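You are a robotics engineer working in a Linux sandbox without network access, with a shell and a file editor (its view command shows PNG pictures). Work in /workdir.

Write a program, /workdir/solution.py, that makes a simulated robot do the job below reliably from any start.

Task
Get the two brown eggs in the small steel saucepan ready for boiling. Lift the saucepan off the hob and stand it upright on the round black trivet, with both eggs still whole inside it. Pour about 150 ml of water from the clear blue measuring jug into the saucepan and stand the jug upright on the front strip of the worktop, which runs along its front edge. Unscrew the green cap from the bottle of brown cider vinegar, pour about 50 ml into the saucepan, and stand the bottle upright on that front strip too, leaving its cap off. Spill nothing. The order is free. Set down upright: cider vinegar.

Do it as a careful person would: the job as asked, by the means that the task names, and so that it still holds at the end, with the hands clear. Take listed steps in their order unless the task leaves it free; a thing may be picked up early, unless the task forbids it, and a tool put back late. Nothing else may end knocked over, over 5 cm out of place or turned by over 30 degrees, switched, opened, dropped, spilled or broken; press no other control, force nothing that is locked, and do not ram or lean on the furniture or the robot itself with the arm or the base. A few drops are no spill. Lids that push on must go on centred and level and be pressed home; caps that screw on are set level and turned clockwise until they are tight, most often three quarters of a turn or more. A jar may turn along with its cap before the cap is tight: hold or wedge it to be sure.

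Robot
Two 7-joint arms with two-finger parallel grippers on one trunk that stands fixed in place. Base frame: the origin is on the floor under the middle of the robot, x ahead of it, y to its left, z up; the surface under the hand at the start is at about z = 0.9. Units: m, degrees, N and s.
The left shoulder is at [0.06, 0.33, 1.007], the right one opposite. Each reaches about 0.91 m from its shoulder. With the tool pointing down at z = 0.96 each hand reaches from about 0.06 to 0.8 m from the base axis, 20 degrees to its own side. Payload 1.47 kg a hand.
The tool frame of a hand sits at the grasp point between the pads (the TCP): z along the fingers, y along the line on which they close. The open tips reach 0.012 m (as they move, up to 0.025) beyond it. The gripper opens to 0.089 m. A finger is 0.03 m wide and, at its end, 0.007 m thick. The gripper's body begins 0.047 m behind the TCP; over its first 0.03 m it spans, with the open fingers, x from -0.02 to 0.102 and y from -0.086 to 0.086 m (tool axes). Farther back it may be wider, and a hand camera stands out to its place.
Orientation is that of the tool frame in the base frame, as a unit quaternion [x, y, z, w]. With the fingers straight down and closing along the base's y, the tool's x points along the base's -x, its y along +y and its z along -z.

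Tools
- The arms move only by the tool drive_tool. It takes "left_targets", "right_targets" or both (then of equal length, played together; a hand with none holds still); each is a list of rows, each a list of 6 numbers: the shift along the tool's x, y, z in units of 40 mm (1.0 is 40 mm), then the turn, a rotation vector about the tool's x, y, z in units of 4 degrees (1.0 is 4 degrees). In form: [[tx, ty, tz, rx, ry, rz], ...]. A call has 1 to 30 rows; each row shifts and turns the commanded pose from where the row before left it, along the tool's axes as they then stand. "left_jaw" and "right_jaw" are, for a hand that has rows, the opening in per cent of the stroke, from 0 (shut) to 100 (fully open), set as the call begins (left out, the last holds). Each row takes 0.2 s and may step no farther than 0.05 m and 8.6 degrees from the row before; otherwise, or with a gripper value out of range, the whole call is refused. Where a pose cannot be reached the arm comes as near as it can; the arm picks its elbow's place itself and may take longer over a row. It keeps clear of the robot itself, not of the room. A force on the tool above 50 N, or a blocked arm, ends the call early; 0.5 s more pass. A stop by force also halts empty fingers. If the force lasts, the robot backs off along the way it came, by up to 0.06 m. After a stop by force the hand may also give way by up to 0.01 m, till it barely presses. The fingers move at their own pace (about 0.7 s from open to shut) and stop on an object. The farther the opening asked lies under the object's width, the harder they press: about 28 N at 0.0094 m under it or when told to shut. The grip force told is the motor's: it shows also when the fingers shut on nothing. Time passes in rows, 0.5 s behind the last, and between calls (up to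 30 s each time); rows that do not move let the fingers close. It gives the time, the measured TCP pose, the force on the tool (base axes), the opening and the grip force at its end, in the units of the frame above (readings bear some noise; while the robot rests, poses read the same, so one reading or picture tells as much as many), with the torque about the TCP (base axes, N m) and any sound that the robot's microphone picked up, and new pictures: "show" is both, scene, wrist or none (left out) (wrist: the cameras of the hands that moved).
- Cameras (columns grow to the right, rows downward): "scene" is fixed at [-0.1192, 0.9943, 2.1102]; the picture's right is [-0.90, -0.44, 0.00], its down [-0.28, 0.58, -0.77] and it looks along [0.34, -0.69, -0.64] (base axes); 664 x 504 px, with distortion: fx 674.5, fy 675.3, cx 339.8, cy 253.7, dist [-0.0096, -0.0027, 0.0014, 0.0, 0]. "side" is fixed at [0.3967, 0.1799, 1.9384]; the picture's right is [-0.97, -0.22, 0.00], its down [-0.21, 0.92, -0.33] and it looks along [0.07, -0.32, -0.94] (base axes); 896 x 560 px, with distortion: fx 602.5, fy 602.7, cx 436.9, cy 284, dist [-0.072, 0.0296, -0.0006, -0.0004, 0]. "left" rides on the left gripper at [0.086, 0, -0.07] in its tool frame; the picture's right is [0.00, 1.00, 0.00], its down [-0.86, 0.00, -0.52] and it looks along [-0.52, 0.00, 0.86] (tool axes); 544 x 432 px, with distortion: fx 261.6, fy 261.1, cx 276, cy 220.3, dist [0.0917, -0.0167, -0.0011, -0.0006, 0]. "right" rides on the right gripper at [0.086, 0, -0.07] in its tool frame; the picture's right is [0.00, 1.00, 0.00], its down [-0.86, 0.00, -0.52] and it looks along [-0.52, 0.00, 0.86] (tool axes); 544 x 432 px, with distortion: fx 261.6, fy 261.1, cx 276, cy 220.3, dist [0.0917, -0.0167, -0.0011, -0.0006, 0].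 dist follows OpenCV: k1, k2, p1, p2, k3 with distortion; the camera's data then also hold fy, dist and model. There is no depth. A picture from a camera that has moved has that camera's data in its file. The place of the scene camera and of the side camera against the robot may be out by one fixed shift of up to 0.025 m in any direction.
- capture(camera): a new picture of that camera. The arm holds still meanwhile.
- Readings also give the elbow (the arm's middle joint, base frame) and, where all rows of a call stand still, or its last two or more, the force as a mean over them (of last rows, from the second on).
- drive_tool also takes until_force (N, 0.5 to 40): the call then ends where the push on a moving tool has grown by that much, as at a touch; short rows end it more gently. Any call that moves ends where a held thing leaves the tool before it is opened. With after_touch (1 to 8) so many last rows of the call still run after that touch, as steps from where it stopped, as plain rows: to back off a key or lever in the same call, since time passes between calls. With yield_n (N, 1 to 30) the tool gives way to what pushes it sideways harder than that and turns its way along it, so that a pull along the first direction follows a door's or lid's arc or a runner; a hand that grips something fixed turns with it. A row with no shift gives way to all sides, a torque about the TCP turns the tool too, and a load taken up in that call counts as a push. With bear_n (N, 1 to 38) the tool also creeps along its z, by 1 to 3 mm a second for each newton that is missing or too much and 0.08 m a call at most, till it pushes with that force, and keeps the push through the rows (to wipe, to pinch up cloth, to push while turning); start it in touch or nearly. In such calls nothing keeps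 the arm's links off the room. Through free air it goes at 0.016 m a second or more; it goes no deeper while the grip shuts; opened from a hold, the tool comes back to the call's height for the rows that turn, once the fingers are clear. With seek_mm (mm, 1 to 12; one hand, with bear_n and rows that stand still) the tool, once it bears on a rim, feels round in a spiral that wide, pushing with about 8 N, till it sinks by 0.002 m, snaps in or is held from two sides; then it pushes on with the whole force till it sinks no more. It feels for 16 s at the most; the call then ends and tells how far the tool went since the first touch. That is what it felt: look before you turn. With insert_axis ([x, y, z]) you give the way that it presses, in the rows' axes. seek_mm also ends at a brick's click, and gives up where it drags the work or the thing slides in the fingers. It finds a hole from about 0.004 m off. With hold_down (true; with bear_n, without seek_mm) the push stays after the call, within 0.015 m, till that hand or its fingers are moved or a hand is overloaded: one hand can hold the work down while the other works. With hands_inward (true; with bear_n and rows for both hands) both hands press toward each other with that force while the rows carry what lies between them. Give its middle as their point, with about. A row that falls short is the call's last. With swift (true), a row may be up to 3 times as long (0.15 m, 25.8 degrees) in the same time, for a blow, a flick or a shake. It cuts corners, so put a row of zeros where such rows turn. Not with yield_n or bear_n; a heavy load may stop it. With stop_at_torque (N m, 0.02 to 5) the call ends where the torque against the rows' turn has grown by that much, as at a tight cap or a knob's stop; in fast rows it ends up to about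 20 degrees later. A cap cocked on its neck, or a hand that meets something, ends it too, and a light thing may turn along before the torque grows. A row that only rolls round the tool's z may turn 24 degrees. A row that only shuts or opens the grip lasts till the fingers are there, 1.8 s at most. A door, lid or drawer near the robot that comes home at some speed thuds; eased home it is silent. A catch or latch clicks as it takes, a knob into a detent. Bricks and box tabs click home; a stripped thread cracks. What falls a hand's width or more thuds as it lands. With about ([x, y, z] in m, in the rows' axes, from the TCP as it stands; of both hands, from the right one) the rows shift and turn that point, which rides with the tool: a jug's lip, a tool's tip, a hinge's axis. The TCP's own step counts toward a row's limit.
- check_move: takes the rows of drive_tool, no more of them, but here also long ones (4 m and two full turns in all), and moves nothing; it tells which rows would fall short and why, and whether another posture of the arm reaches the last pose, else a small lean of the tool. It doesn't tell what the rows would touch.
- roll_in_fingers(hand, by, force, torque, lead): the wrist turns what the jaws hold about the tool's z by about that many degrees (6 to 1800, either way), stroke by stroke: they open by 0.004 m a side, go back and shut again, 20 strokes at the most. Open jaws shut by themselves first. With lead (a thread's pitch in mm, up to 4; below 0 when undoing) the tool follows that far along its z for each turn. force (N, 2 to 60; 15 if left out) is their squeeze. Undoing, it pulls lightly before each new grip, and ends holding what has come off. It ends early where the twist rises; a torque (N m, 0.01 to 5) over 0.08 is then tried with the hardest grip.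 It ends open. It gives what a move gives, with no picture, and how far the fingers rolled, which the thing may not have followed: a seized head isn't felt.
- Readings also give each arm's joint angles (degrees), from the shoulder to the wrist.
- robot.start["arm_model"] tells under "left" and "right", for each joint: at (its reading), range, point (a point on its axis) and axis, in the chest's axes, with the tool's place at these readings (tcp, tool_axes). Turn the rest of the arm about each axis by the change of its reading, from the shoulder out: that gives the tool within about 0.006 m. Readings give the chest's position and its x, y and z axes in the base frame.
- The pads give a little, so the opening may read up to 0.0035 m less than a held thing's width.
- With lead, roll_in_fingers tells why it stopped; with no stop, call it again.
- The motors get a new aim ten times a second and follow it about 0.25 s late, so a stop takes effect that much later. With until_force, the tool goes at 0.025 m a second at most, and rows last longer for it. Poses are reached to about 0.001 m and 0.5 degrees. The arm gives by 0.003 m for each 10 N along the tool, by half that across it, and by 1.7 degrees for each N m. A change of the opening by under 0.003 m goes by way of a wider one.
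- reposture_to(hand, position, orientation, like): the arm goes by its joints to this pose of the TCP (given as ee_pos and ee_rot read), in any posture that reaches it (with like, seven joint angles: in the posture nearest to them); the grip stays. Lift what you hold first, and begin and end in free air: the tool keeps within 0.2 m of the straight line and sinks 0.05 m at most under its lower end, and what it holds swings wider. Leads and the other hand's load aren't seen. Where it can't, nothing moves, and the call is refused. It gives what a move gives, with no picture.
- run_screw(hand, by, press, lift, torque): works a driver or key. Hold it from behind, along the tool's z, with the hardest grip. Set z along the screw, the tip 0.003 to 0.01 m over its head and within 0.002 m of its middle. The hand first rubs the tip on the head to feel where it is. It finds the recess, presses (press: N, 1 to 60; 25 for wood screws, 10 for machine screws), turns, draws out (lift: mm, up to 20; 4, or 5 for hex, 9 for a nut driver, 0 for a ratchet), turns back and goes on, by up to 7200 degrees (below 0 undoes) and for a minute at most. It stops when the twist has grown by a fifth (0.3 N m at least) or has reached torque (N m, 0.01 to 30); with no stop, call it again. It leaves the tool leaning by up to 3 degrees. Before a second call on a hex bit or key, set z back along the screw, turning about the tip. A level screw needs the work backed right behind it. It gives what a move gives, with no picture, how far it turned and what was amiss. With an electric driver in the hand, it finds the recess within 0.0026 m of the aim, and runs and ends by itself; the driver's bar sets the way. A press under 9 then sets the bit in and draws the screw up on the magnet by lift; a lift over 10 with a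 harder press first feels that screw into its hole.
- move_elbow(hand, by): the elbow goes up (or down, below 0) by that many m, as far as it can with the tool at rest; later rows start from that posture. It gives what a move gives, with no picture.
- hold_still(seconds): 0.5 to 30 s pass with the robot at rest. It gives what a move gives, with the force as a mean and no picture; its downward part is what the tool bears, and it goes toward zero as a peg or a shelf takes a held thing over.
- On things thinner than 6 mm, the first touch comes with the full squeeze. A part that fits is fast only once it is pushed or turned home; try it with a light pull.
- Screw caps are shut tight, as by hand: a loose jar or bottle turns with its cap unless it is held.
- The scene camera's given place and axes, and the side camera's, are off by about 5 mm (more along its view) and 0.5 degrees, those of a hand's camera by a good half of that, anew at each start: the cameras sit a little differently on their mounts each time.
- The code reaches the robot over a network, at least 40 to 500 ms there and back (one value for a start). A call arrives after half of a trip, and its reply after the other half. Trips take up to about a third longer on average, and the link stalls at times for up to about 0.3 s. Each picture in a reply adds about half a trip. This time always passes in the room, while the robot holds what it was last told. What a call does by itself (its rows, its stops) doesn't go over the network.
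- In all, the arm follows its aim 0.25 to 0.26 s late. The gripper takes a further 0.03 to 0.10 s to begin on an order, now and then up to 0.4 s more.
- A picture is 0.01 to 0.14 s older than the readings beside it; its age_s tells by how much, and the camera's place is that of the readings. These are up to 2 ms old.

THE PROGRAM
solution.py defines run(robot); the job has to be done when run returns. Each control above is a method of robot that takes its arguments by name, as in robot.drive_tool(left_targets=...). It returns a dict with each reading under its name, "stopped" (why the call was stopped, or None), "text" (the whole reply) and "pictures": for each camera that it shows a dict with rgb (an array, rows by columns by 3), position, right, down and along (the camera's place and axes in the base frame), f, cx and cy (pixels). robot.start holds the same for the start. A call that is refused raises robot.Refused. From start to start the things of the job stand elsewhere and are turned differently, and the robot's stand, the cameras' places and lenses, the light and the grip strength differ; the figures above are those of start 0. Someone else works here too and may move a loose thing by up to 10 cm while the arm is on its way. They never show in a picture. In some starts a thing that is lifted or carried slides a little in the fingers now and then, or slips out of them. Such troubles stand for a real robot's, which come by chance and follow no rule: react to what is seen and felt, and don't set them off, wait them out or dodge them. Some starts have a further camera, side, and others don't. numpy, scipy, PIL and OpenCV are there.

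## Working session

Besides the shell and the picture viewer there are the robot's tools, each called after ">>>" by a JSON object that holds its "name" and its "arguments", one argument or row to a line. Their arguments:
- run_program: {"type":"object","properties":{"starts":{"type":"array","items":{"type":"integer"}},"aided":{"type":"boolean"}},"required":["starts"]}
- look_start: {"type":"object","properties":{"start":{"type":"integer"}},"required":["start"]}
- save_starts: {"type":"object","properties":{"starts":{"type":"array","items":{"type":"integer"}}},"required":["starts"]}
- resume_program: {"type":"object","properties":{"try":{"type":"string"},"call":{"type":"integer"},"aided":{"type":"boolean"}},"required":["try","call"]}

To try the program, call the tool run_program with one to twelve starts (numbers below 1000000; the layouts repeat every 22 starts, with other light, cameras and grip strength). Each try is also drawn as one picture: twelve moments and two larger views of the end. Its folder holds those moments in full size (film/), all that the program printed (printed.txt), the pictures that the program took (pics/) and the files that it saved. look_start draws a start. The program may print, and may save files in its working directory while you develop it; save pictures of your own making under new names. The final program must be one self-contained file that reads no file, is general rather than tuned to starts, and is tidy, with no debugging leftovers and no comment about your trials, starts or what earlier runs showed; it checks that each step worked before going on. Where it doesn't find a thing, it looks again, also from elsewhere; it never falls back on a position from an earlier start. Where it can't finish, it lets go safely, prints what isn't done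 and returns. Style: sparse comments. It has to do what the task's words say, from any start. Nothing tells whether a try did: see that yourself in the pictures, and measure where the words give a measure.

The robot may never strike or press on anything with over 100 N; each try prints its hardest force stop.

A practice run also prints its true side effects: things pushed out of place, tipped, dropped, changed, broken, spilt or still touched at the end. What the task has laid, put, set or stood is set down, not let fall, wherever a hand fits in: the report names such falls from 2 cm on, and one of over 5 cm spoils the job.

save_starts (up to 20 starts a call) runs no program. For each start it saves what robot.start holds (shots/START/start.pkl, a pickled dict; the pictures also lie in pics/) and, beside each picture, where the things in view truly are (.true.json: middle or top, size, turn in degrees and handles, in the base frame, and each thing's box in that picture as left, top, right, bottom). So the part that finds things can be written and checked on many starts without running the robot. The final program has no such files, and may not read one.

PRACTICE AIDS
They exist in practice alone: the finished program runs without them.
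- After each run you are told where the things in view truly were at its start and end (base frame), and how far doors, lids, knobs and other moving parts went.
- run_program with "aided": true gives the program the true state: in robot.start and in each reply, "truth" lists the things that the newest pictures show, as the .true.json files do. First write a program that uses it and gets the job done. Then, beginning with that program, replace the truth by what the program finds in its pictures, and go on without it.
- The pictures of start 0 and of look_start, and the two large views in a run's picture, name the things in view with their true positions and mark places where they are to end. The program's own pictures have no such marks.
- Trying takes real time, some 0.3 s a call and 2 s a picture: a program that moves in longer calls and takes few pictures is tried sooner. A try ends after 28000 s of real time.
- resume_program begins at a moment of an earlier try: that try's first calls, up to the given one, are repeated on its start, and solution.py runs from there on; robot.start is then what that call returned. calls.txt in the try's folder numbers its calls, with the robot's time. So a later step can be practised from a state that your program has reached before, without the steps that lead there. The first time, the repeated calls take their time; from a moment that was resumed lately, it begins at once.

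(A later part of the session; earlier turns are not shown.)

```bash
cd /workdir && ls && wc -l src/*.py && cat build.sh && tail -60 tmp/jit.txt | cut -c1-200
```

```text
S.py
build.sh
data.py
dist.py
exp.py
fake.py
kin.py
lg.py
lib0.py
mc.py
mkD.py
mont.py
par.sh
pics
pourlog.py
pourlog2.py
rp.py
rp2.py
runs
shots
slide.py
slides.py
solution.py
src
start0
t1.py
t2.py
t3.py
t4.py
t5.py
t6.py
t7.py
t8.py
tab.py
tdbg.py
tdbg2.py
tmp
tplan.py
tstart.py
tsv.py
tv.py
tv1.py
tv2.py
tv3.py
tv4.py
v
vis.py
   45 src/aided.py
  458 src/core.py
   59 src/dev.py
   28 src/fast.py
  545 src/job.py
  374 src/vision.py
 1509 total
#!/bin/sh
cd /workdir
case $1 in
aided) cat src/core.py src/aided.py src/job.py src/dev.py > ${2:-solution.py};;
dev) cat src/core.py src/vision.py src/job.py src/dev.py > ${2:-solution.py};;
final) cat src/core.py src/vision.py src/job.py > ${2:-solution.py};;
esac
22 (np.str_('pan'), 72) ok sim 967 cpu 36 r:bottle h112 >None c0.5 | l:cap h-20 >None c1.6 | r:pan h5 >165 c1.9 | r:jug80 h66 >135 c1.9 | !Poured 147 ml of water. | l:bottle h-106 >300 c2.7 | !Poured 
24 (np.str_('bottle'), 146) ok sim 967 cpu 41 r:bottle h98 >None c0.6 | l:cap h-20 >None c1.6 | r:pan h5 >165 c1.8 | r:jug80 h95 >120 c1.6 | !Poured 147 ml of water. | l:bottle h-99 >300 c3.4 | !Poure
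26 (np.str_('pan'), 84) ok sim 993 cpu 227 r:bottle h71 >None c2.6 | l:cap h-10 >None c2.0 | l:pan h4 >210 c1.3 | r:jug80 h8 >None c0.2 | r:jug36 h-30 >75 c3.5 | !Poured 147 ml of water. | l:bottle h-
28 (np.str_('pan'), 12) ok sim 970 cpu 97 r:bottle h40 >None c1.8 | l:cap h-70 >None c1.7 | l:pan h5 >195 c2.6 | r:jug80 h-69 >120 c1.9 | !Poured 147 ml of water. | l:bottle h-85 >320 c2.7 | !Poured 4
30 (np.str_('jug'), 154) ok sim 1011 cpu 123 r:bottle h74 >None c1.6 | l:cap h-70 >None c1.7 | l:pan h4 >210 c1.4 | r:jug80 h32 >None c0.1 | l:jug80 h-175 >60 c3.0 | !Poured 147 ml of water. | l:bottl
32 (np.str_('pan'), 206) ok sim 969 cpu 108 r:bottle h81 >None c1.0 | l:cap h-70 >None c1.7 | l:pan h5 >180 c1.8 | r:jug80 h-63 >120 c1.7 | !Poured 147 ml of water. | l:bottle h-99 >300 c2.8 | !Poured
34 (np.str_('jug'), 314) ok sim 973 cpu 112 r:bottle h90 >None c0.6 | l:cap h-70 >None c1.8 | r:pan h4 >165 c2.5 | r:jug80 h147 >120 c3.4 | !Poured 147 ml of water. | l:bottle h-109 >300 c3.1 | !Poure
36 (np.str_('bottle'), 143) ok sim 971 cpu 95 r:bottle h109 >None c0.7 | l:cap h-20 >None c1.6 | r:pan h4 >165 c3.1 | r:jug80 h-18 >150 c3.8 | !Poured 147 ml of water. | l:bottle h-119 >300 c3.9 | !Po
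38 (np.str_('jug'), 90) ok sim 999 cpu 123 r:bottle h23 >None c1.4 | l:cap h-100 >None c2.0 | l:pan h4 >195 c2.1 | r:jug36 h79 >None c1.3 | r:jug80 h65 >135 c2.2 | !Poured 147 ml of water. | l:bottle 
40 (np.str_('trivet'), 250) ok sim 970 cpu 58 r:bottle h86 >None c0.9 | l:cap h-40 >None c1.6 | l:pan h4 >195 c2.4 | r:jug80 h5 >135 c1.3 | !Poured 147 ml of water. | l:bottle h-77 >300 c3.9 | !Poured
42 (np.str_('jug'), 158) ok sim 1004 cpu 104 r:bottle h22 >None c1.8 | l:cap h-70 >None c1.9 | l:pan h4 >180 c2.3 | r:jug80 h62 >None c0.2 | r:jug36 h90 >45 c2.1 | !Poured 147 ml of water. | l:bottle 
44 (np.str_('trivet'), 93) ok sim 970 cpu 42 r:bottle h98 >None c0.6 | l:cap h-20 >None c1.7 | r:pan h5 >180 c3.2 | r:jug80 h66 >135 c2.1 | !Poured 147 ml of water. | l:bottle h-106 >300 c3.1 | !Poure
46 (np.str_('trivet'), 28) ok sim 969 cpu 33 r:bottle h76 >None c0.9 | l:cap h-70 >None c1.9 | r:pan h5 >180 c2.2 | r:jug80 h95 >120 c1.9 | !Poured 147 ml of water. | l:bottle h-101 >300 c2.6 | !Poure
48 (np.str_('jug'), 214) ok sim 997 cpu 80 r:bottle h41 >None c3.0 | l:cap h-70 >None c2.0 | l:pan h4 >210 c1.4 | r:jug80 h8 >None c0.2 | r:jug36 h-30 >75 c3.6 | !Poured 147 ml of water. | l:bottle h-
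50 (np.str_('pan'), 300) ok sim 970 cpu 48 r:bottle h40 >None c1.7 | l:cap h-70 >None c1.7 | r:pan h5 >195 c2.1 | r:jug80 h-69 >120 c1.9 | !Poured 147 ml of water. | l:bottle h-85 >320 c2.7 | !Poured 
52 (np.str_('pan'), 207) ok sim 1013 cpu 99 r:bottle h74 >None c1.6 | l:cap h-70 >None c1.7 | l:pan h4 >210 c1.2 | r:jug80 h32 >None c0.2 | l:jug80 h-175 >60 c2.6 | !Poured 147 ml of water. | l:bottle
54 (np.str_('bottle'), 187) ok sim 967 cpu 47 r:bottle h84 >None c0.9 | l:cap h-20 >None c1.6 | r:pan h5 >165 c1.7 | r:jug80 h-63 >120 c1.7 | !Poured 147 ml of water. | l:bottle h-103 >300 c2.8 | !Pou
56 (np.str_('trivet'), 261) ok sim 974 cpu 49 r:bottle h90 >None c0.6 | l:cap h-40 >None c1.8 | r:pan h4 >150 c2.1 | r:jug80 h147 >90 c2.6 | !Poured 147 ml of water. | l:bottle h-109 >300 c3.3 | !Pour
58 (np.str_('trivet'), 317) ok sim 973 cpu 66 r:bottle h98 >None c0.9 | l:cap h-20 >None c1.6 | r:pan h4 >135 c2.7 | r:jug80 h-18 >150 c3.8 | !Poured 147 ml of water. | l:bottle h-102 >340 c5.7 | !Pou
60 (np.str_('jug'), 10) ok sim 1001 cpu 108 r:bottle h68 >None c1.2 | l:cap h-70 >None c1.9 | l:pan h4 >210 c1.7 | r:jug36 h79 >None c3.5 | r:jug80 h95 >135 c2.0 | !Poured 147 ml of water. | l:bottle 
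62 (np.str_('bottle'), 269) UNDONE ['stand the saucepan on the trivet', 'pour the water', 'pour the vinegar'] sim 211 cpu 25 r:bottle h37 >None c1.4 | l:cap h-100 >None c1.7 | !no clear way for the ar
64 (np.str_('trivet'), 188) ok sim 967 cpu 46 r:bottle h67 >None c1.7 | l:cap h-70 >None c1.9 | l:pan h4 >195 c1.6 | r:jug80 h62 >120 c1.7 | !Poured 147 ml of water. | l:bottle h-78 >320 c3.1 | !Poure
23 (np.str_('jug'), 231) ok sim 968 cpu 36 r:bottle h97 >None c0.6 | l:cap h-70 >None c1.6 | r:pan h4 >180 c1.5 | r:jug80 h15 >120 c2.1 | !Poured 147 ml of water. | l:bottle h-81 >320 c2.6 | !Poured 4
25 (np.str_('trivet'), 0) ok sim 1003 cpu 84 r:bottle h86 >None c1.1 | l:cap h-70 >None c1.8 | l:pan h4 >195 c1.3 | r:jug80 h86 >None c1.8 | r:jug36 h120 >45 c3.1 | !Poured 147 ml of water. | l:bottle
27 (np.str_('trivet'), 116) ok sim 975 cpu 151 r:bottle h67 >None c1.4 | l:cap h-70 >None c2.0 | l:pan h4 >195 c1.4 | r:jug80 h-173 >120 c3.1 | !Poured 147 ml of water. | l:bottle h-79 >300 c3.3 | !Po
29 (np.str_('pan'), 182) ok sim 967 cpu 120 r:bottle h71 >None c1.5 | l:cap h-70 >None c1.7 | r:pan h4 >195 c1.0 | r:jug80 h48 >120 c2.7 | !Poured 147 ml of water. | l:bottle h-76 >320 c2.9 | !Poured 
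31 (np.str_('pan'), 170) ok sim 973 cpu 64 r:bottle h77 >None c1.2 | l:cap h10 >None c1.7 | r:pan h4 >195 c0.9 | l:jug80 h-133 >60 c3.9 | !Poured 147 ml of water. | l:bottle h-71 >320 c3.2 | !Poured 4
33 (np.str_('pan'), 205) ok sim 968 cpu 64 r:bottle h75 >None c1.5 | l:cap h-70 >None c2.1 | r:pan h4 >180 c1.8 | r:jug80 h-71 >120 c1.6 | !Poured 147 ml of water. | l:bottle h-97 >300 c3.4 | !Poured 
35 (np.str_('jug'), 292) ok sim 1008 cpu 206 r:bottle h89 >None c0.7 | l:cap h-70 >None c1.6 | l:pan h4 >210 c1.6 | r:jug80 h-85 >None c0.2 | l:jug80 h-145 >75 c2.2 | !Poured 147 ml of water. | l:bott
37 (np.str_('jug'), 238) ok sim 972 cpu 110 r:bottle h94 >None c0.6 | l:cap h-40 >None c1.7 | r:pan h5 >150 c2.0 | r:jug80 h117 >150 c2.7 | !Poured 147 ml of water. | l:bottle h-104 >300 c3.7 | !Poure
39 (np.str_('pan'), 194) ok sim 1000 cpu 110 r:bottle h87 >None c0.8 | l:cap h-70 >None c1.7 | l:pan h4 >195 c1.0 | r:jug80 h-34 >None c0.4 | r:jug36 h90 >45 c2.5 | !Poured 147 ml of water. | l:bottle
41 (np.str_('trivet'), 276) ok sim 966 cpu 60 r:bottle h94 >None c0.8 | l:cap h-20 >None c1.7 | r:pan h4 >150 c2.5 | r:jug80 h-68 >75 c2.3 | !Poured 147 ml of water. | l:bottle h-115 >300 c3.6 | !Pour
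43 (np.str_('trivet'), 16) ok sim 1006 cpu 106 r:bottle h90 >None c0.8 | l:cap h-70 >None c1.7 | l:pan h4 >210 c2.0 | r:jug80 h23 >None c0.2 | l:jug80 h95 >90 c3.3 | !Poured 147 ml of water. | l:bottl
45 (np.str_('pan'), 190) ok sim 966 cpu 42 r:bottle h82 >None c0.9 | l:cap h-70 >None c1.7 | l:pan h4 >195 c1.1 | r:jug80 h15 >120 c2.0 | !Poured 147 ml of water. | l:bottle h-81 >320 c2.6 | !Poured 4
47 (np.str_('jug'), 271) ok sim 970 cpu 36 r:bottle h86 >None c1.0 | l:cap h-70 >None c1.8 | l:pan h4 >195 c1.2 | r:jug80 h86 >120 c2.3 | !Poured 147 ml of water. | l:bottle h-70 >300 c2.9 | !Poured 4
49 (np.str_('jug'), 214) ok sim 975 cpu 33 r:bottle h82 >None c0.8 | l:cap h-70 >None c2.0 | l:pan h4 >195 c1.3 | r:jug80 h-173 >120 c3.9 | !Poured 147 ml of water. | l:bottle h-79 >300 c2.8 | !Poured
51 (np.str_('bottle'), 111) ok sim 968 cpu 32 r:bottle h89 >None c0.8 | l:cap h-70 >None c1.6 | l:pan h4 >195 c1.0 | r:jug80 h48 >120 c2.7 | !Poured 147 ml of water. | l:bottle h-68 >320 c2.9 | !Poure
53 (np.str_('pan'), 259) ok sim 974 cpu 43 r:bottle h92 >None c0.8 | l:cap h10 >None c1.6 | r:pan h4 >195 c0.8 | l:jug80 h-133 >60 c3.8 | !Poured 147 ml of water. | l:bottle h-71 >320 c3.1 | !Poured 4
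55 (np.str_('pan'), 313) ok sim 970 cpu 53 r:bottle h75 >None c1.6 | l:cap h-70 >None c2.2 | r:pan h4 >180 c2.4 | r:jug80 h-71 >120 c1.6 | !Poured 147 ml of water. | l:bottle h-97 >300 c3.5 | !Poured 
57 (np.str_('trivet'), 123) ok sim 982 cpu 51 r:bottle h89 >None c0.7 | l:cap h-70 >None c1.6 | l:pan h4 >225 c2.1 | r:jug36 h100 >165 c5.0 | !Poured 147 ml of water. | r:bottle h119 >80 c4.9 | !Poure
59 (np.str_('pan'), 297) ok sim 971 cpu 48 r:bottle h95 >None c0.6 | l:cap h-40 >None c1.7 | r:pan h5 >150 c2.1 | r:jug80 h117 >135 c2.4 | !Poured 147 ml of water. | l:bottle h-104 >300 c3.6 | !Poured
61 (np.str_('bottle'), 278) ok sim 999 cpu 86 r:bottle h83 >None c0.8 | l:cap h-70 >None c1.8 | l:pan h4 >195 c2.0 | r:jug80 h-34 >None c0.5 | r:jug36 h90 >45 c2.5 | !Poured 147 ml of water. | l:bottl
63 (np.str_('trivet'), 182) ok sim 976 cpu 51 l:bottle h-100 >None c1.1 | r:cap h70 >None c2.4 | r:pan h4 >165 c2.8 | r:jug80 h-68 >165 c3.9 | !Poured 147 ml of water. | l:bottle h-115 >300 c3.1 | !Po
65 (np.str_('jug'), 187) ok sim 1003 cpu 104 r:bottle h90 >None c0.8 | l:cap h-70 >None c1.6 | l:pan h4 >210 c1.8 | r:jug80 h23 >None c0.2 | l:jug80 h-115 >60 c2.8 | !Poured 147 ml of water. | l:bottl
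```

```bash
cd /workdir && cat src/core.py
```

```text
"""Uncap the vinegar, stand the saucepan on the trivet, then add water and vinegar by weight."""
from collections import namedtuple
from itertools import product

import cv2
import numpy as np
from scipy.spatial.transform import Rotation

UP = np.array([0.0, 0.0, 1.0])
HANDS = ("right", "left")
OTHER = {"right": "left", "left": "right"}
SIDE = {"right": -1, "left": 1}
THINGS = ("trivet", "pan", "jug", "bottle", "cap")
HANDLED = ("pan", "jug")

# Heights in m. Depths are counted from the worktop's front edge.
WORKTOP = 0.9
TRIVET_TOP = WORKTOP + 0.018
HOB_TOP = WORKTOP + 0.05
CLEAR_HEIGHT = WORKTOP + 0.32
STRIP_MIDDLE = 0.13
LEDGES = ((0.0, WORKTOP), (0.29, WORKTOP + 0.03), (0.345, HOB_TOP + 0.003), (0.72, 2.5))
OVERHANGS = ((0.31, 1.66), (0.46, 1.42))

TRIVET_RADIUS = 0.09
PAN_RADIUS, PAN_HEIGHT, PAN_LENGTH = 0.075, 0.078, 0.231
JUG_RADIUS, JUG_FOOT, JUG_HEIGHT, JUG_SPOUT = 0.06, 0.049, 0.145, 0.072
BOTTLE_PROFILE = ((0.0, 0.033), (0.14, 0.033), (0.2, 0.015), (0.233, 0.014))
BOTTLE_RADIUS, BOTTLE_HEIGHT = 0.033, 0.233
CAP_RADIUS, CAP_HEIGHT, CAP_TOP = 0.016, 0.018, 0.236


class Trouble(Exception):
    """A step did not go as planned."""


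# ---------------------------------------------------------------- geometry

def way(heading):
    a = np.radians(heading)
    return np.stack([np.cos(a), np.sin(a), np.zeros_like(a)], -1)


def bearing(v):
    return float(np.degrees(np.arctan2(v[1], v[0])))


def wrap(degrees):
    return (degrees + 180) % 360 - 180


def shift(x=0.0, y=0.0, z=0.0):
    pose = np.eye(4)
    pose[:3, 3] = x, y, z
    return pose


def turn(axis, degrees):
    c, s = np.cos(np.radians(degrees)), np.sin(np.radians(degrees))
    i, j = {"x": (1, 2), "y": (2, 0), "z": (0, 1)}[axis]
    pose = np.eye(4)
    pose[i, i], pose[i, j], pose[j, i], pose[j, j] = c, -s, s, c
    return pose


def standing(xy, z, yaw=0.0):
    return shift(xy[0], xy[1], z) @ turn("z", yaw)


def yaw_of(pose):
    return bearing(pose[:3, 0])


def pointing(heading, pitch):
    """Tool axes with the fingers along the heading, pitched down, and the camera uppermost."""
    return turn("z", heading) @ turn("y", 90 + pitch) @ turn("z", 180)


def raised(pose, by):
    return shift(z=by) @ pose


def at_height(pose, z):
    return raised(pose, z - pose[2, 3])


def carried(pose, points):
    return points @ np.swapaxes(pose[..., :3, :3], -1, -2) + pose[..., None, :3, 3]


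def rotation_vectors(matrices):
    m = matrices
    v = np.stack([m[..., 2, 1] - m[..., 1, 2], m[..., 0, 2] - m[..., 2, 0], m[..., 1, 0] - m[..., 0, 1]], -1) / 2
    sine = np.linalg.norm(v, axis=-1, keepdims=True)
    cosine = (np.trace(m, axis1=-2, axis2=-1)[..., None] - 1) / 2
    return v * np.arctan2(sine, cosine) / np.maximum(sine, 1e-12)


def difference(a, b):
    """Shift and rotation vector, in base axes, that take the poses a to b."""
    return b[..., :3, 3] - a[..., :3, 3], rotation_vectors(b[..., :3, :3] @ np.swapaxes(a[..., :3, :3], -1, -2))


def apart(a, b):
    move, spin = difference(a, b)
    return np.linalg.norm(move, axis=-1), np.degrees(np.linalg.norm(spin, axis=-1))


def distance(a, b):
    return float(np.hypot(*(a[:2, 3] - b[:2, 3])))


def between(a, b, part):
    move, spin = difference(a, b)
    pose = a.copy()
    pose[..., :3, 3] += move * part
    pose[..., :3, :3] = Rotation.from_rotvec(spin * part).as_matrix() @ a[..., :3, :3]
    return pose


def ring(radius, z, count=16):
    return way(np.arange(count) * 360 / count) * radius + UP * z


def lathe(profile, levels):
    heights, radii = np.transpose(profile)
    return np.vstack([ring(np.interp(z, heights, radii), z) for z in np.linspace(0, heights[-1], levels)])


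def pan_handle(reach):
    """Points on the middle line of the saucepan's handle, which lies along the pan's x."""
    reach = np.asarray(reach, float)
    return np.stack([reach, 0 * reach, 0.06 + 0.15 * (reach - 0.078)], -1)


# ---------------------------------------------------------------- the arms and the room

# Spheres (x, y, z, radius) in the tool frame; the last two are the fingers.
HAND_SPHERES = np.array([
    [0, 0, -0.247, 0.055], [0, 0, -0.19, 0.048], [0, 0, -0.14, 0.048], [0.012, 0, -0.09, 0.046],
    [0.086, 0, -0.07, 0.024], [0, 0.055, -0.064, 0.028], [0, -0.055, -0.064, 0.028],
    [0, 0.035, -0.012, 0.024], [0, -0.035, -0.012, 0.024]])
ARM_RADII = np.r_[0.07, 0.065, 0.075, 0.06, 0.06, 0.07, 0.068, HAND_SPHERES[:, 3]]
FIRST_WRIST_SPHERE = 5
PARTNER_RADII = ARM_RADII + np.r_[[0.06] * 7, [0] * len(HAND_SPHERES)]
LOAD_SPHERES = {"pan": [[0, 0, 0.04, 0.085], [0.14, 0, 0.07, 0.02], [0.21, 0, 0.08, 0.02]],
                "jug": [[0, 0, 0.04, 0.062], [0, 0, 0.11, 0.07], [0.08, 0, 0.08, 0.04]],
                "bottle": [[0, 0, 0.025, 0.042], [0, 0, 0.11, 0.04], [0, 0, 0.2, 0.035]],
                "cap": [[0, 0, 0, 0.016]] * 3}
POSTURE_SEEDS = np.array([[a, -25, b, 110, c, d, 0] for a, b in ((-20, 30), (20, 0), (60, -35), (95, -75))
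                          for c, d in ((0, 85), (0, -35), (90, 60), (-90, 60))], float)


class Arm:
    """Kinematics of one arm, for many postures at once."""

    def __init__(self, model, start):
        chest, axes = np.array(start["chest position"]), np.array(start["chest axes"])
        self.at = np.array(model["at"])
        self.low, self.high = np.transpose(model["range"])
        self.points = chest + np.array(model["point"]) @ axes
        self.axes = np.array(model["axis"]) @ axes
        self.axes /= np.linalg.norm(self.axes, axis=1, keepdims=True)
        self.skews = np.cross(np.eye(3)[None], self.axes[:, None])
        self.tool = shift(*(chest + np.array(model["tcp"]) @ axes))
        self.tool[:3, :3] = (np.array(model["tool_axes"]) @ axes).T
        self.shoulder = self.points[0]

    def forward(self, q):
        angles = np.radians(q - self.at)[..., None, None]
        pose = np.tile(np.eye(4), (len(q), 1, 1))
        rotation, offset = pose[:, :3, :3], pose[:, :3, 3]
        points, axes = [], []
        for i, skew in enumerate(self.skews):
            points.append(rotation @ self.points[i] + offset)
            axes.append(rotation @ self.axes[i])
            rotation = rotation @ (np.eye(3) + np.sin(angles[:, i]) * skew + (1 - np.cos(angles[:, i])) * (skew @ skew))
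            offset = points[-1] - rotation @ self.points[i]
        pose[:, :3, :3], pose[:, :3, 3] = rotation, offset
        return pose @ self.tool, np.stack(points, 1), np.stack(axes, 1)

    def solve(self, goals, q, rounds):
        """Least joint motion toward the goals, as the controller makes it; also gives what is left."""
        for remaining in range(rounds, -1, -1):
            tool, points, axes = self.forward(q)
            move, spin = difference(tool, goals)
            error = np.hstack([move, 0.3 * spin])
            if not remaining:
                return q, np.linalg.norm(error, axis=1)
            jacobian = np.concatenate([np.cross(axes, tool[:, None, :3, 3] - points), 0.3 * axes], 2)
            normal = np.swapaxes(jacobian, 1, 2) @ jacobian + 1e-4 * np.eye(6)
            step = (jacobian @ np.linalg.solve(normal, error[..., None]))[..., 0]
            q = q + np.degrees(step * np.minimum(1, 0.5 / (np.abs(step).max(1, keepdims=True) + 1e-9)))

    def spheres(self, q):
        tool, points, axes = self.forward(q)
        shoulder, elbow, wrist = points[:, 1], points[:, 3], points[:, 4]
        back = axes[:, 4] * np.sign(np.sum(axes[:, 4] * (elbow - wrist), 1, keepdims=True))
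        links = [shoulder, (shoulder + points[:, 2]) / 2, elbow, wrist + 0.26 * back, wrist + 0.17 * back,
                 wrist + 0.08 * back, wrist]
        return np.concatenate([np.stack(links, 1), carried(tool, HAND_SPHERES[:, :3])], 1), tool


class Room:
    """What has been found so far: the worktop's edge and a pose for each thing, at its foot.

    The saucepan's and the jug's x axes point along their handles.
    """

    def __init__(self):
        self.edge = None
        self.things = {}
        self.capped = True

    def posts(self, skip=()):
        """The things as upright cylinders (x, y, radius, top)."""
        shapes = {
            "trivet": [(0, TRIVET_RADIUS, TRIVET_TOP - WORKTOP)],
            "pan": [(0, PAN_RADIUS, PAN_HEIGHT)] + [(r, 0.013, 0.092) for r in np.arange(0.085, 0.225, 0.015)],
            "jug": [(0, JUG_RADIUS, JUG_HEIGHT), (0.07, 0.014, 0.138), (0.089, 0.014, 0.138), (-0.047, 0.025, JUG_HEIGHT)],
            "bottle": [(0, BOTTLE_RADIUS, 0.17), (0, 0.02, CAP_TOP)],
            "cap": [(0, CAP_RADIUS, CAP_HEIGHT)]}
        posts = [(*(pose[:2, 3] + x * pose[:2, 0]), radius, pose[2, 3] + top)
                 for name, pose in self.things.items() if name not in skip for x, radius, top in shapes[name]]
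        return np.array(posts or [(9.0, 9.0, 0.0, 0.0)])

    def gap_to_things(self, points, skip=()):
        posts = self.posts(skip)
        out = np.hypot(points[..., :1] - posts[:, 0], points[..., 1:2] - posts[:, 1]) - posts[:, 2]
        return np.hypot(np.maximum(out, 0), np.maximum(points[..., 2:] - posts[:, 3], 0)).min(-1)

    def gap_to_furniture(self, points):
        x, z = points[..., 0], points[..., 2]
        if self.edge is None:
            return np.hypot(np.maximum(0.2 - x, 0), np.maximum(z - WORKTOP - CAP_TOP, 0))
        gaps = [np.hypot(np.maximum(self.edge + d - x, 0), np.maximum(z - top, 0)) for d, top in LEDGES]
        gaps += [np.hypot(np.maximum(self.edge + d - x, 0), np.maximum(under - z, 0)) for d, under in OVERHANGS]
        return np.min(gaps, 0)

    def lift_needed(self, points, skip, margin):
        """How far each set of points must rise to pass over all that stands there."""
        posts = self.posts(skip)
        out = np.hypot(points[..., :1] - posts[:, 0], points[..., 1:2] - posts[:, 1]) - posts[:, 2]
        floor = (posts[:, 3] - 4 * np.maximum(out - 0.012, 0)).max(-1)
        for depth, top in LEDGES[:3]:
            floor = np.maximum(floor, top - 4 * np.maximum(self.edge + depth - 0.012 - points[..., 0], 0) * (depth > 0))
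        return (floor + margin - points[..., 2]).max(-1)


def gap_to_robot(points, shoulder):
    """Clearance from the camera mast, its head and the arm's own column."""
    x, y, z = np.moveaxis(points, -1, 0)
    mast = np.hypot(x + 0.13, y) - 0.05
    head = np.linalg.norm(np.maximum([x - 0.06, np.abs(y) - 0.13, 1.52 - z], 0), axis=0)
    column = np.hypot(np.hypot(x - shoulder[0], y - shoulder[1]), np.maximum(z - shoulder[2], 0)) - 0.085
    column[..., :FIRST_WRIST_SPHERE] = 1.0
    return np.minimum(np.minimum(mast, head), column)


def gap_between(centres, others, radii):
    return (np.linalg.norm(centres[..., None, :] - others[..., None, :, :], axis=-1) - radii).min(-1)


# An option for the planner: key poses of the tool, a cost of its own, and the grip and aim behind it.
Option = namedtuple("Option", "route cost grip aim", defaults=(0, None, None))
Plan = namedtuple("Plan", "cost hand option posture")
LEAD_IN = np.linspace(0, 1, 17)[1:]
LEAST_MARGINS = np.array([0.004, 4, 4, -1])


class Planner:
    """Rehearses routes on the arm model and ranks them by clearance and by ease for the joints.

    Whim adds chance to the ranking, so that a plan that has failed is not simply repeated.
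    """

    def __init__(self, body, room):
        self.body, self.room = body, room
        self.whim, self.dice = 0, np.random.default_rng(0)

    def margins(self, hand, q, skip=(), load=None):
        """For each posture: the clearance, the joints' slack, the elbow's bend and its height."""
        arm, partner = self.body.arms[hand], self.body.spheres(OTHER[hand])
        spheres, tool = arm.spheres(q)
        to_furniture = self.room.gap_to_furniture(spheres)
        to_furniture[:, -2:] += 0.03
        gap = np.min([to_furniture, gap_between(spheres, partner, PARTNER_RADII), self.room.gap_to_things(spheres, skip),
                      gap_to_robot(spheres, arm.shoulder) + 0.01], 0)
        gap = (gap - ARM_RADII).min(1)
        if load is not None:
            centres, links = carried(tool, load[..., :3]), slice(FIRST_WRIST_SPHERE)
            to_arms = np.minimum(gap_between(centres, spheres[:, links], ARM_RADII[links] + 0.05),
                                 gap_between(centres, partner, ARM_RADII))
            gap = np.minimum(gap, (to_arms - load[..., 3]).min(1))
        slack = np.minimum(q - arm.low, arm.high - q).min(1)
        return np.stack([gap, slack, q[:, 3] - 24, spheres[:, 2, 2] - 0.98], 1)

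    def excuse(self, hand, skip=()):
        """What the arm lacks of its margins already; it is let off so much while it leaves."""
        return np.maximum(2 * LEAST_MARGINS - self.margins(hand, self.body.joints(hand)[None], skip), 0)

    def strain(self, hand, q, excuse, skip=(), load=None):
        margins = self.margins(hand, q, skip, load) + excuse
        strain = np.exp(-margins / (0.015, 10, 12, 0.05)) @ (6, 6, 4, 4) + (q[:, 2] / 90) ** 4
        return np.where(np.all(margins > LEAST_MARGINS, 1), strain, np.inf)

    def lead_ins(self, hand, poses):
        """Ways to each pose that follow the tool's path under a plain turning of the joints.

        Gives for each way the pose's index, the posture that it aims at, the one it ends in, and its cost.
        """
        arm, now = self.body.arms[hand], self.body.joints(hand)
        unique, inverse = np.unique(poses.round(5), axis=0, return_inverse=True)
        seeds = np.vstack([now, POSTURE_SEEDS])
        goals = np.repeat(unique, len(seeds), 0)
        aims, left = arm.solve(goals, np.tile(seeds, (len(unique), 1)), 25)
        aims, q = wrap(aims), np.tile(now, (len(goals), 1))
        cost, jerk = np.where(left < 0.001, 0.0, np.inf), np.zeros(len(goals))
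        ends = np.sort([goals[:, 2, 3], np.full(len(goals), self.body.pose(hand)[2, 3])], 0)
        excuse = self.excuse(hand)
        for part in LEAD_IN:
            alive = np.isfinite(cost)
            guide = arm.forward(now + (aims[alive] - now) * part)[0]
            moved, left = arm.solve(guide, q[alive], 3)
            height = guide[:, 2, 3]
            strain = self.strain(hand, moved, excuse * (part < 0.5)) + 10 * np.maximum(height - ends[1, alive] - 0.1, 0)
            cost[alive] = np.maximum(cost[alive], np.where((left < 0.002) & (height > ends[0, alive] - 0.04), strain, np.inf))
            jerk[alive] = np.maximum(jerk[alive], np.abs(moved - q[alive]).max(1))
            q[alive] = moved
        cost += (jerk / 18) ** 2
        slots = (inverse.reshape(-1, 1) * len(seeds) + np.argsort(cost.reshape(len(unique), -1))[inverse.ravel(), :6]).ravel()
        return np.repeat(np.arange(len(poses)), 6), aims[slots], q[slots], cost[slots]

    def rank(self, hand, options, skip=(), lead_in=True):
        """Plans, best first. Without a lead-in, the tool goes straight to the route's first pose."""
        if not options:
            return []
        arm = self.body.arms[hand]
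        routes = np.array([option.route if lead_in else [self.body.pose(hand), *option.route] for option in options])
        loads = np.array([load_spheres(option.grip) for option in options]) if options[0].grip else None
        if lead_in:
            index, aims, q, extra = self.lead_ins(hand, routes[:, 0])
        else:
            index, extra = np.arange(len(options)), np.zeros(len(options))
            aims = q = np.tile(self.body.joints(hand), (len(options), 1))
        worst, jerk = np.zeros(len(q)), np.zeros(len(q))
        excuse = self.excuse(hand, skip) * (not lead_in)
        for leg in range(routes.shape[1] - 1):
            length, angle = apart(routes[:, leg], routes[:, leg + 1])
            steps = int(np.ceil(max(length.max() / 0.04, angle.max() / 10, 1)))
            span = np.maximum(np.maximum(length / 0.04, angle / 10) / steps, 0.25)
            for step in range(1, steps + 1):
                alive = np.isfinite(worst + extra)
                index, q, aims, worst, jerk, extra = (a[alive] for a in (index, q, aims, worst, jerk, extra))
                if not len(index):
                    return []
                before = q
                q, left = arm.solve(between(routes[:, leg], routes[:, leg + 1], step / steps)[index], q, 3)
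                strain = self.strain(hand, q, excuse * (leg < 3), skip, None if loads is None else loads[index])
                worst = np.maximum(worst, np.where(left < 0.002, strain, np.inf))
                jerk = np.maximum(jerk, np.abs(q - before).max(1) / span[index])
        own = np.array([option.cost for option in options]) + min(self.whim, 3) * self.dice.uniform(0, 0.6, len(options))
        costs = worst + 0.7 * extra + (jerk / 25) ** 2 + own[index]
        return [Plan(costs[i], hand, options[index[i]], aims[i]) for i in np.argsort(costs)[:1] if np.isfinite(costs[i])]


def load_spheres(grip):
    spheres = np.array(LOAD_SPHERES[grip.name], float)
    spheres[:, :3] = carried(np.linalg.inv(grip.tool), spheres[:, :3])
    return spheres


# ---------------------------------------------------------------- motion

class Body:
    """The robot's controls, in terms of tool poses."""

    def __init__(self, robot):
        self.robot, self.reading = robot, robot.start
        self.arms = {hand: Arm(robot.start["arm_model"][hand], robot.start) for hand in HANDS}

    def pose(self, hand):
        pose = shift(*self.reading[hand + "_ee_pos"])
        pose[:3, :3] = Rotation.from_quat(self.reading[hand + "_ee_rot"]).as_matrix()
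        return pose

    def joints(self, hand):
        return np.array(self.reading[hand + "_joint angles"], float)

    def spheres(self, hand):
        return self.arms[hand].spheres(self.joints(hand)[None])[0][0]

    def width(self, hand):
        return self.reading[hand + "_grip_width"]

    def call(self, control, **arguments):
        self.reading = getattr(self.robot, control)(**arguments)
        return self.reading

    def picture(self, camera):
        return self.robot.capture(camera=camera)["pictures"][camera]

    def weigh(self, hand, seconds):
        return -self.call("hold_still", seconds=seconds)[hand + "_mean force"][2]

    def jaw(self, hand, opening, **options):
        self.call("drive_tool", **{hand + "_targets": [[0.0] * 6], hand + "_jaw": opening}, **options)
        return self.width(hand)

    def follow(self, hand, route, step=0.04, swing=7.5, gentle=False, jaw=None, **options):
        """Goes through the poses at no more than step m and swing degrees a row; tells why it stopped early."""
        keys = np.array([self.pose(hand), *route])
        length, angle = apart(keys[:-1], keys[1:])
        marks = np.r_[0, np.cumsum(np.maximum(np.maximum(length / step, angle / swing), 1e-6))]
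        ramp = min(4, marks[-1]) if gentle else 0
        count = max(int(np.ceil(marks[-1] + ramp)), 1)
        beats = np.arange(count) + 0.5
        pace = np.minimum(np.minimum(beats, count - beats) / max(ramp, 0.5), 1)
        poses = []
        for mark in np.cumsum(pace) / pace.sum() * marks[-1]:
            leg = min(np.searchsorted(marks, mark) - 1, len(route) - 1)
            poses.append(between(keys[leg], keys[leg + 1], (mark - marks[leg]) / (marks[leg + 1] - marks[leg])))
        if jaw is not None:
            options[hand + "_jaw"] = jaw
        last = keys[0]
        for begin in range(0, count, 30):
            rows = []
            for pose in poses[begin:begin + 30]:
                move, spin = difference(last, pose)
                rows.append(np.r_[move @ last[:3, :3] / 0.04, np.degrees(spin @ last[:3, :3]) / 4].tolist())
                last = pose
            stopped = self.call("drive_tool", **{hand + "_targets": rows}, **options)["stopped"]
            if stopped:
                return stopped
            off, twist = apart(self.pose(hand), last)
            if off > 0.012 or twist > 4:
                return "the arm fell short"
        return None

    def go(self, hand, *route, **options):
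        stopped = self.follow(hand, route, **options)
        if stopped:
            raise Trouble(f"{hand} hand: {stopped}")

    def go_exactly(self, hand, pose, **options):
        self.go(hand, pose, **options)
        off, twist = apart(self.pose(hand), pose)
        if off > 0.0015 or twist > 0.7:
            self.go(hand, pose)

    def enter(self, plans):
        """Takes the tool to the first pose of the best plan, and returns that plan."""
        if not plans:
            raise Trouble("no clear way for the arm")
        plan = plans[0]
        now = self.joints(plan.hand)
        self.go(plan.hand, *self.arms[plan.hand].forward(now + np.outer(LEAD_IN, plan.posture - now))[0])
        return plan
```

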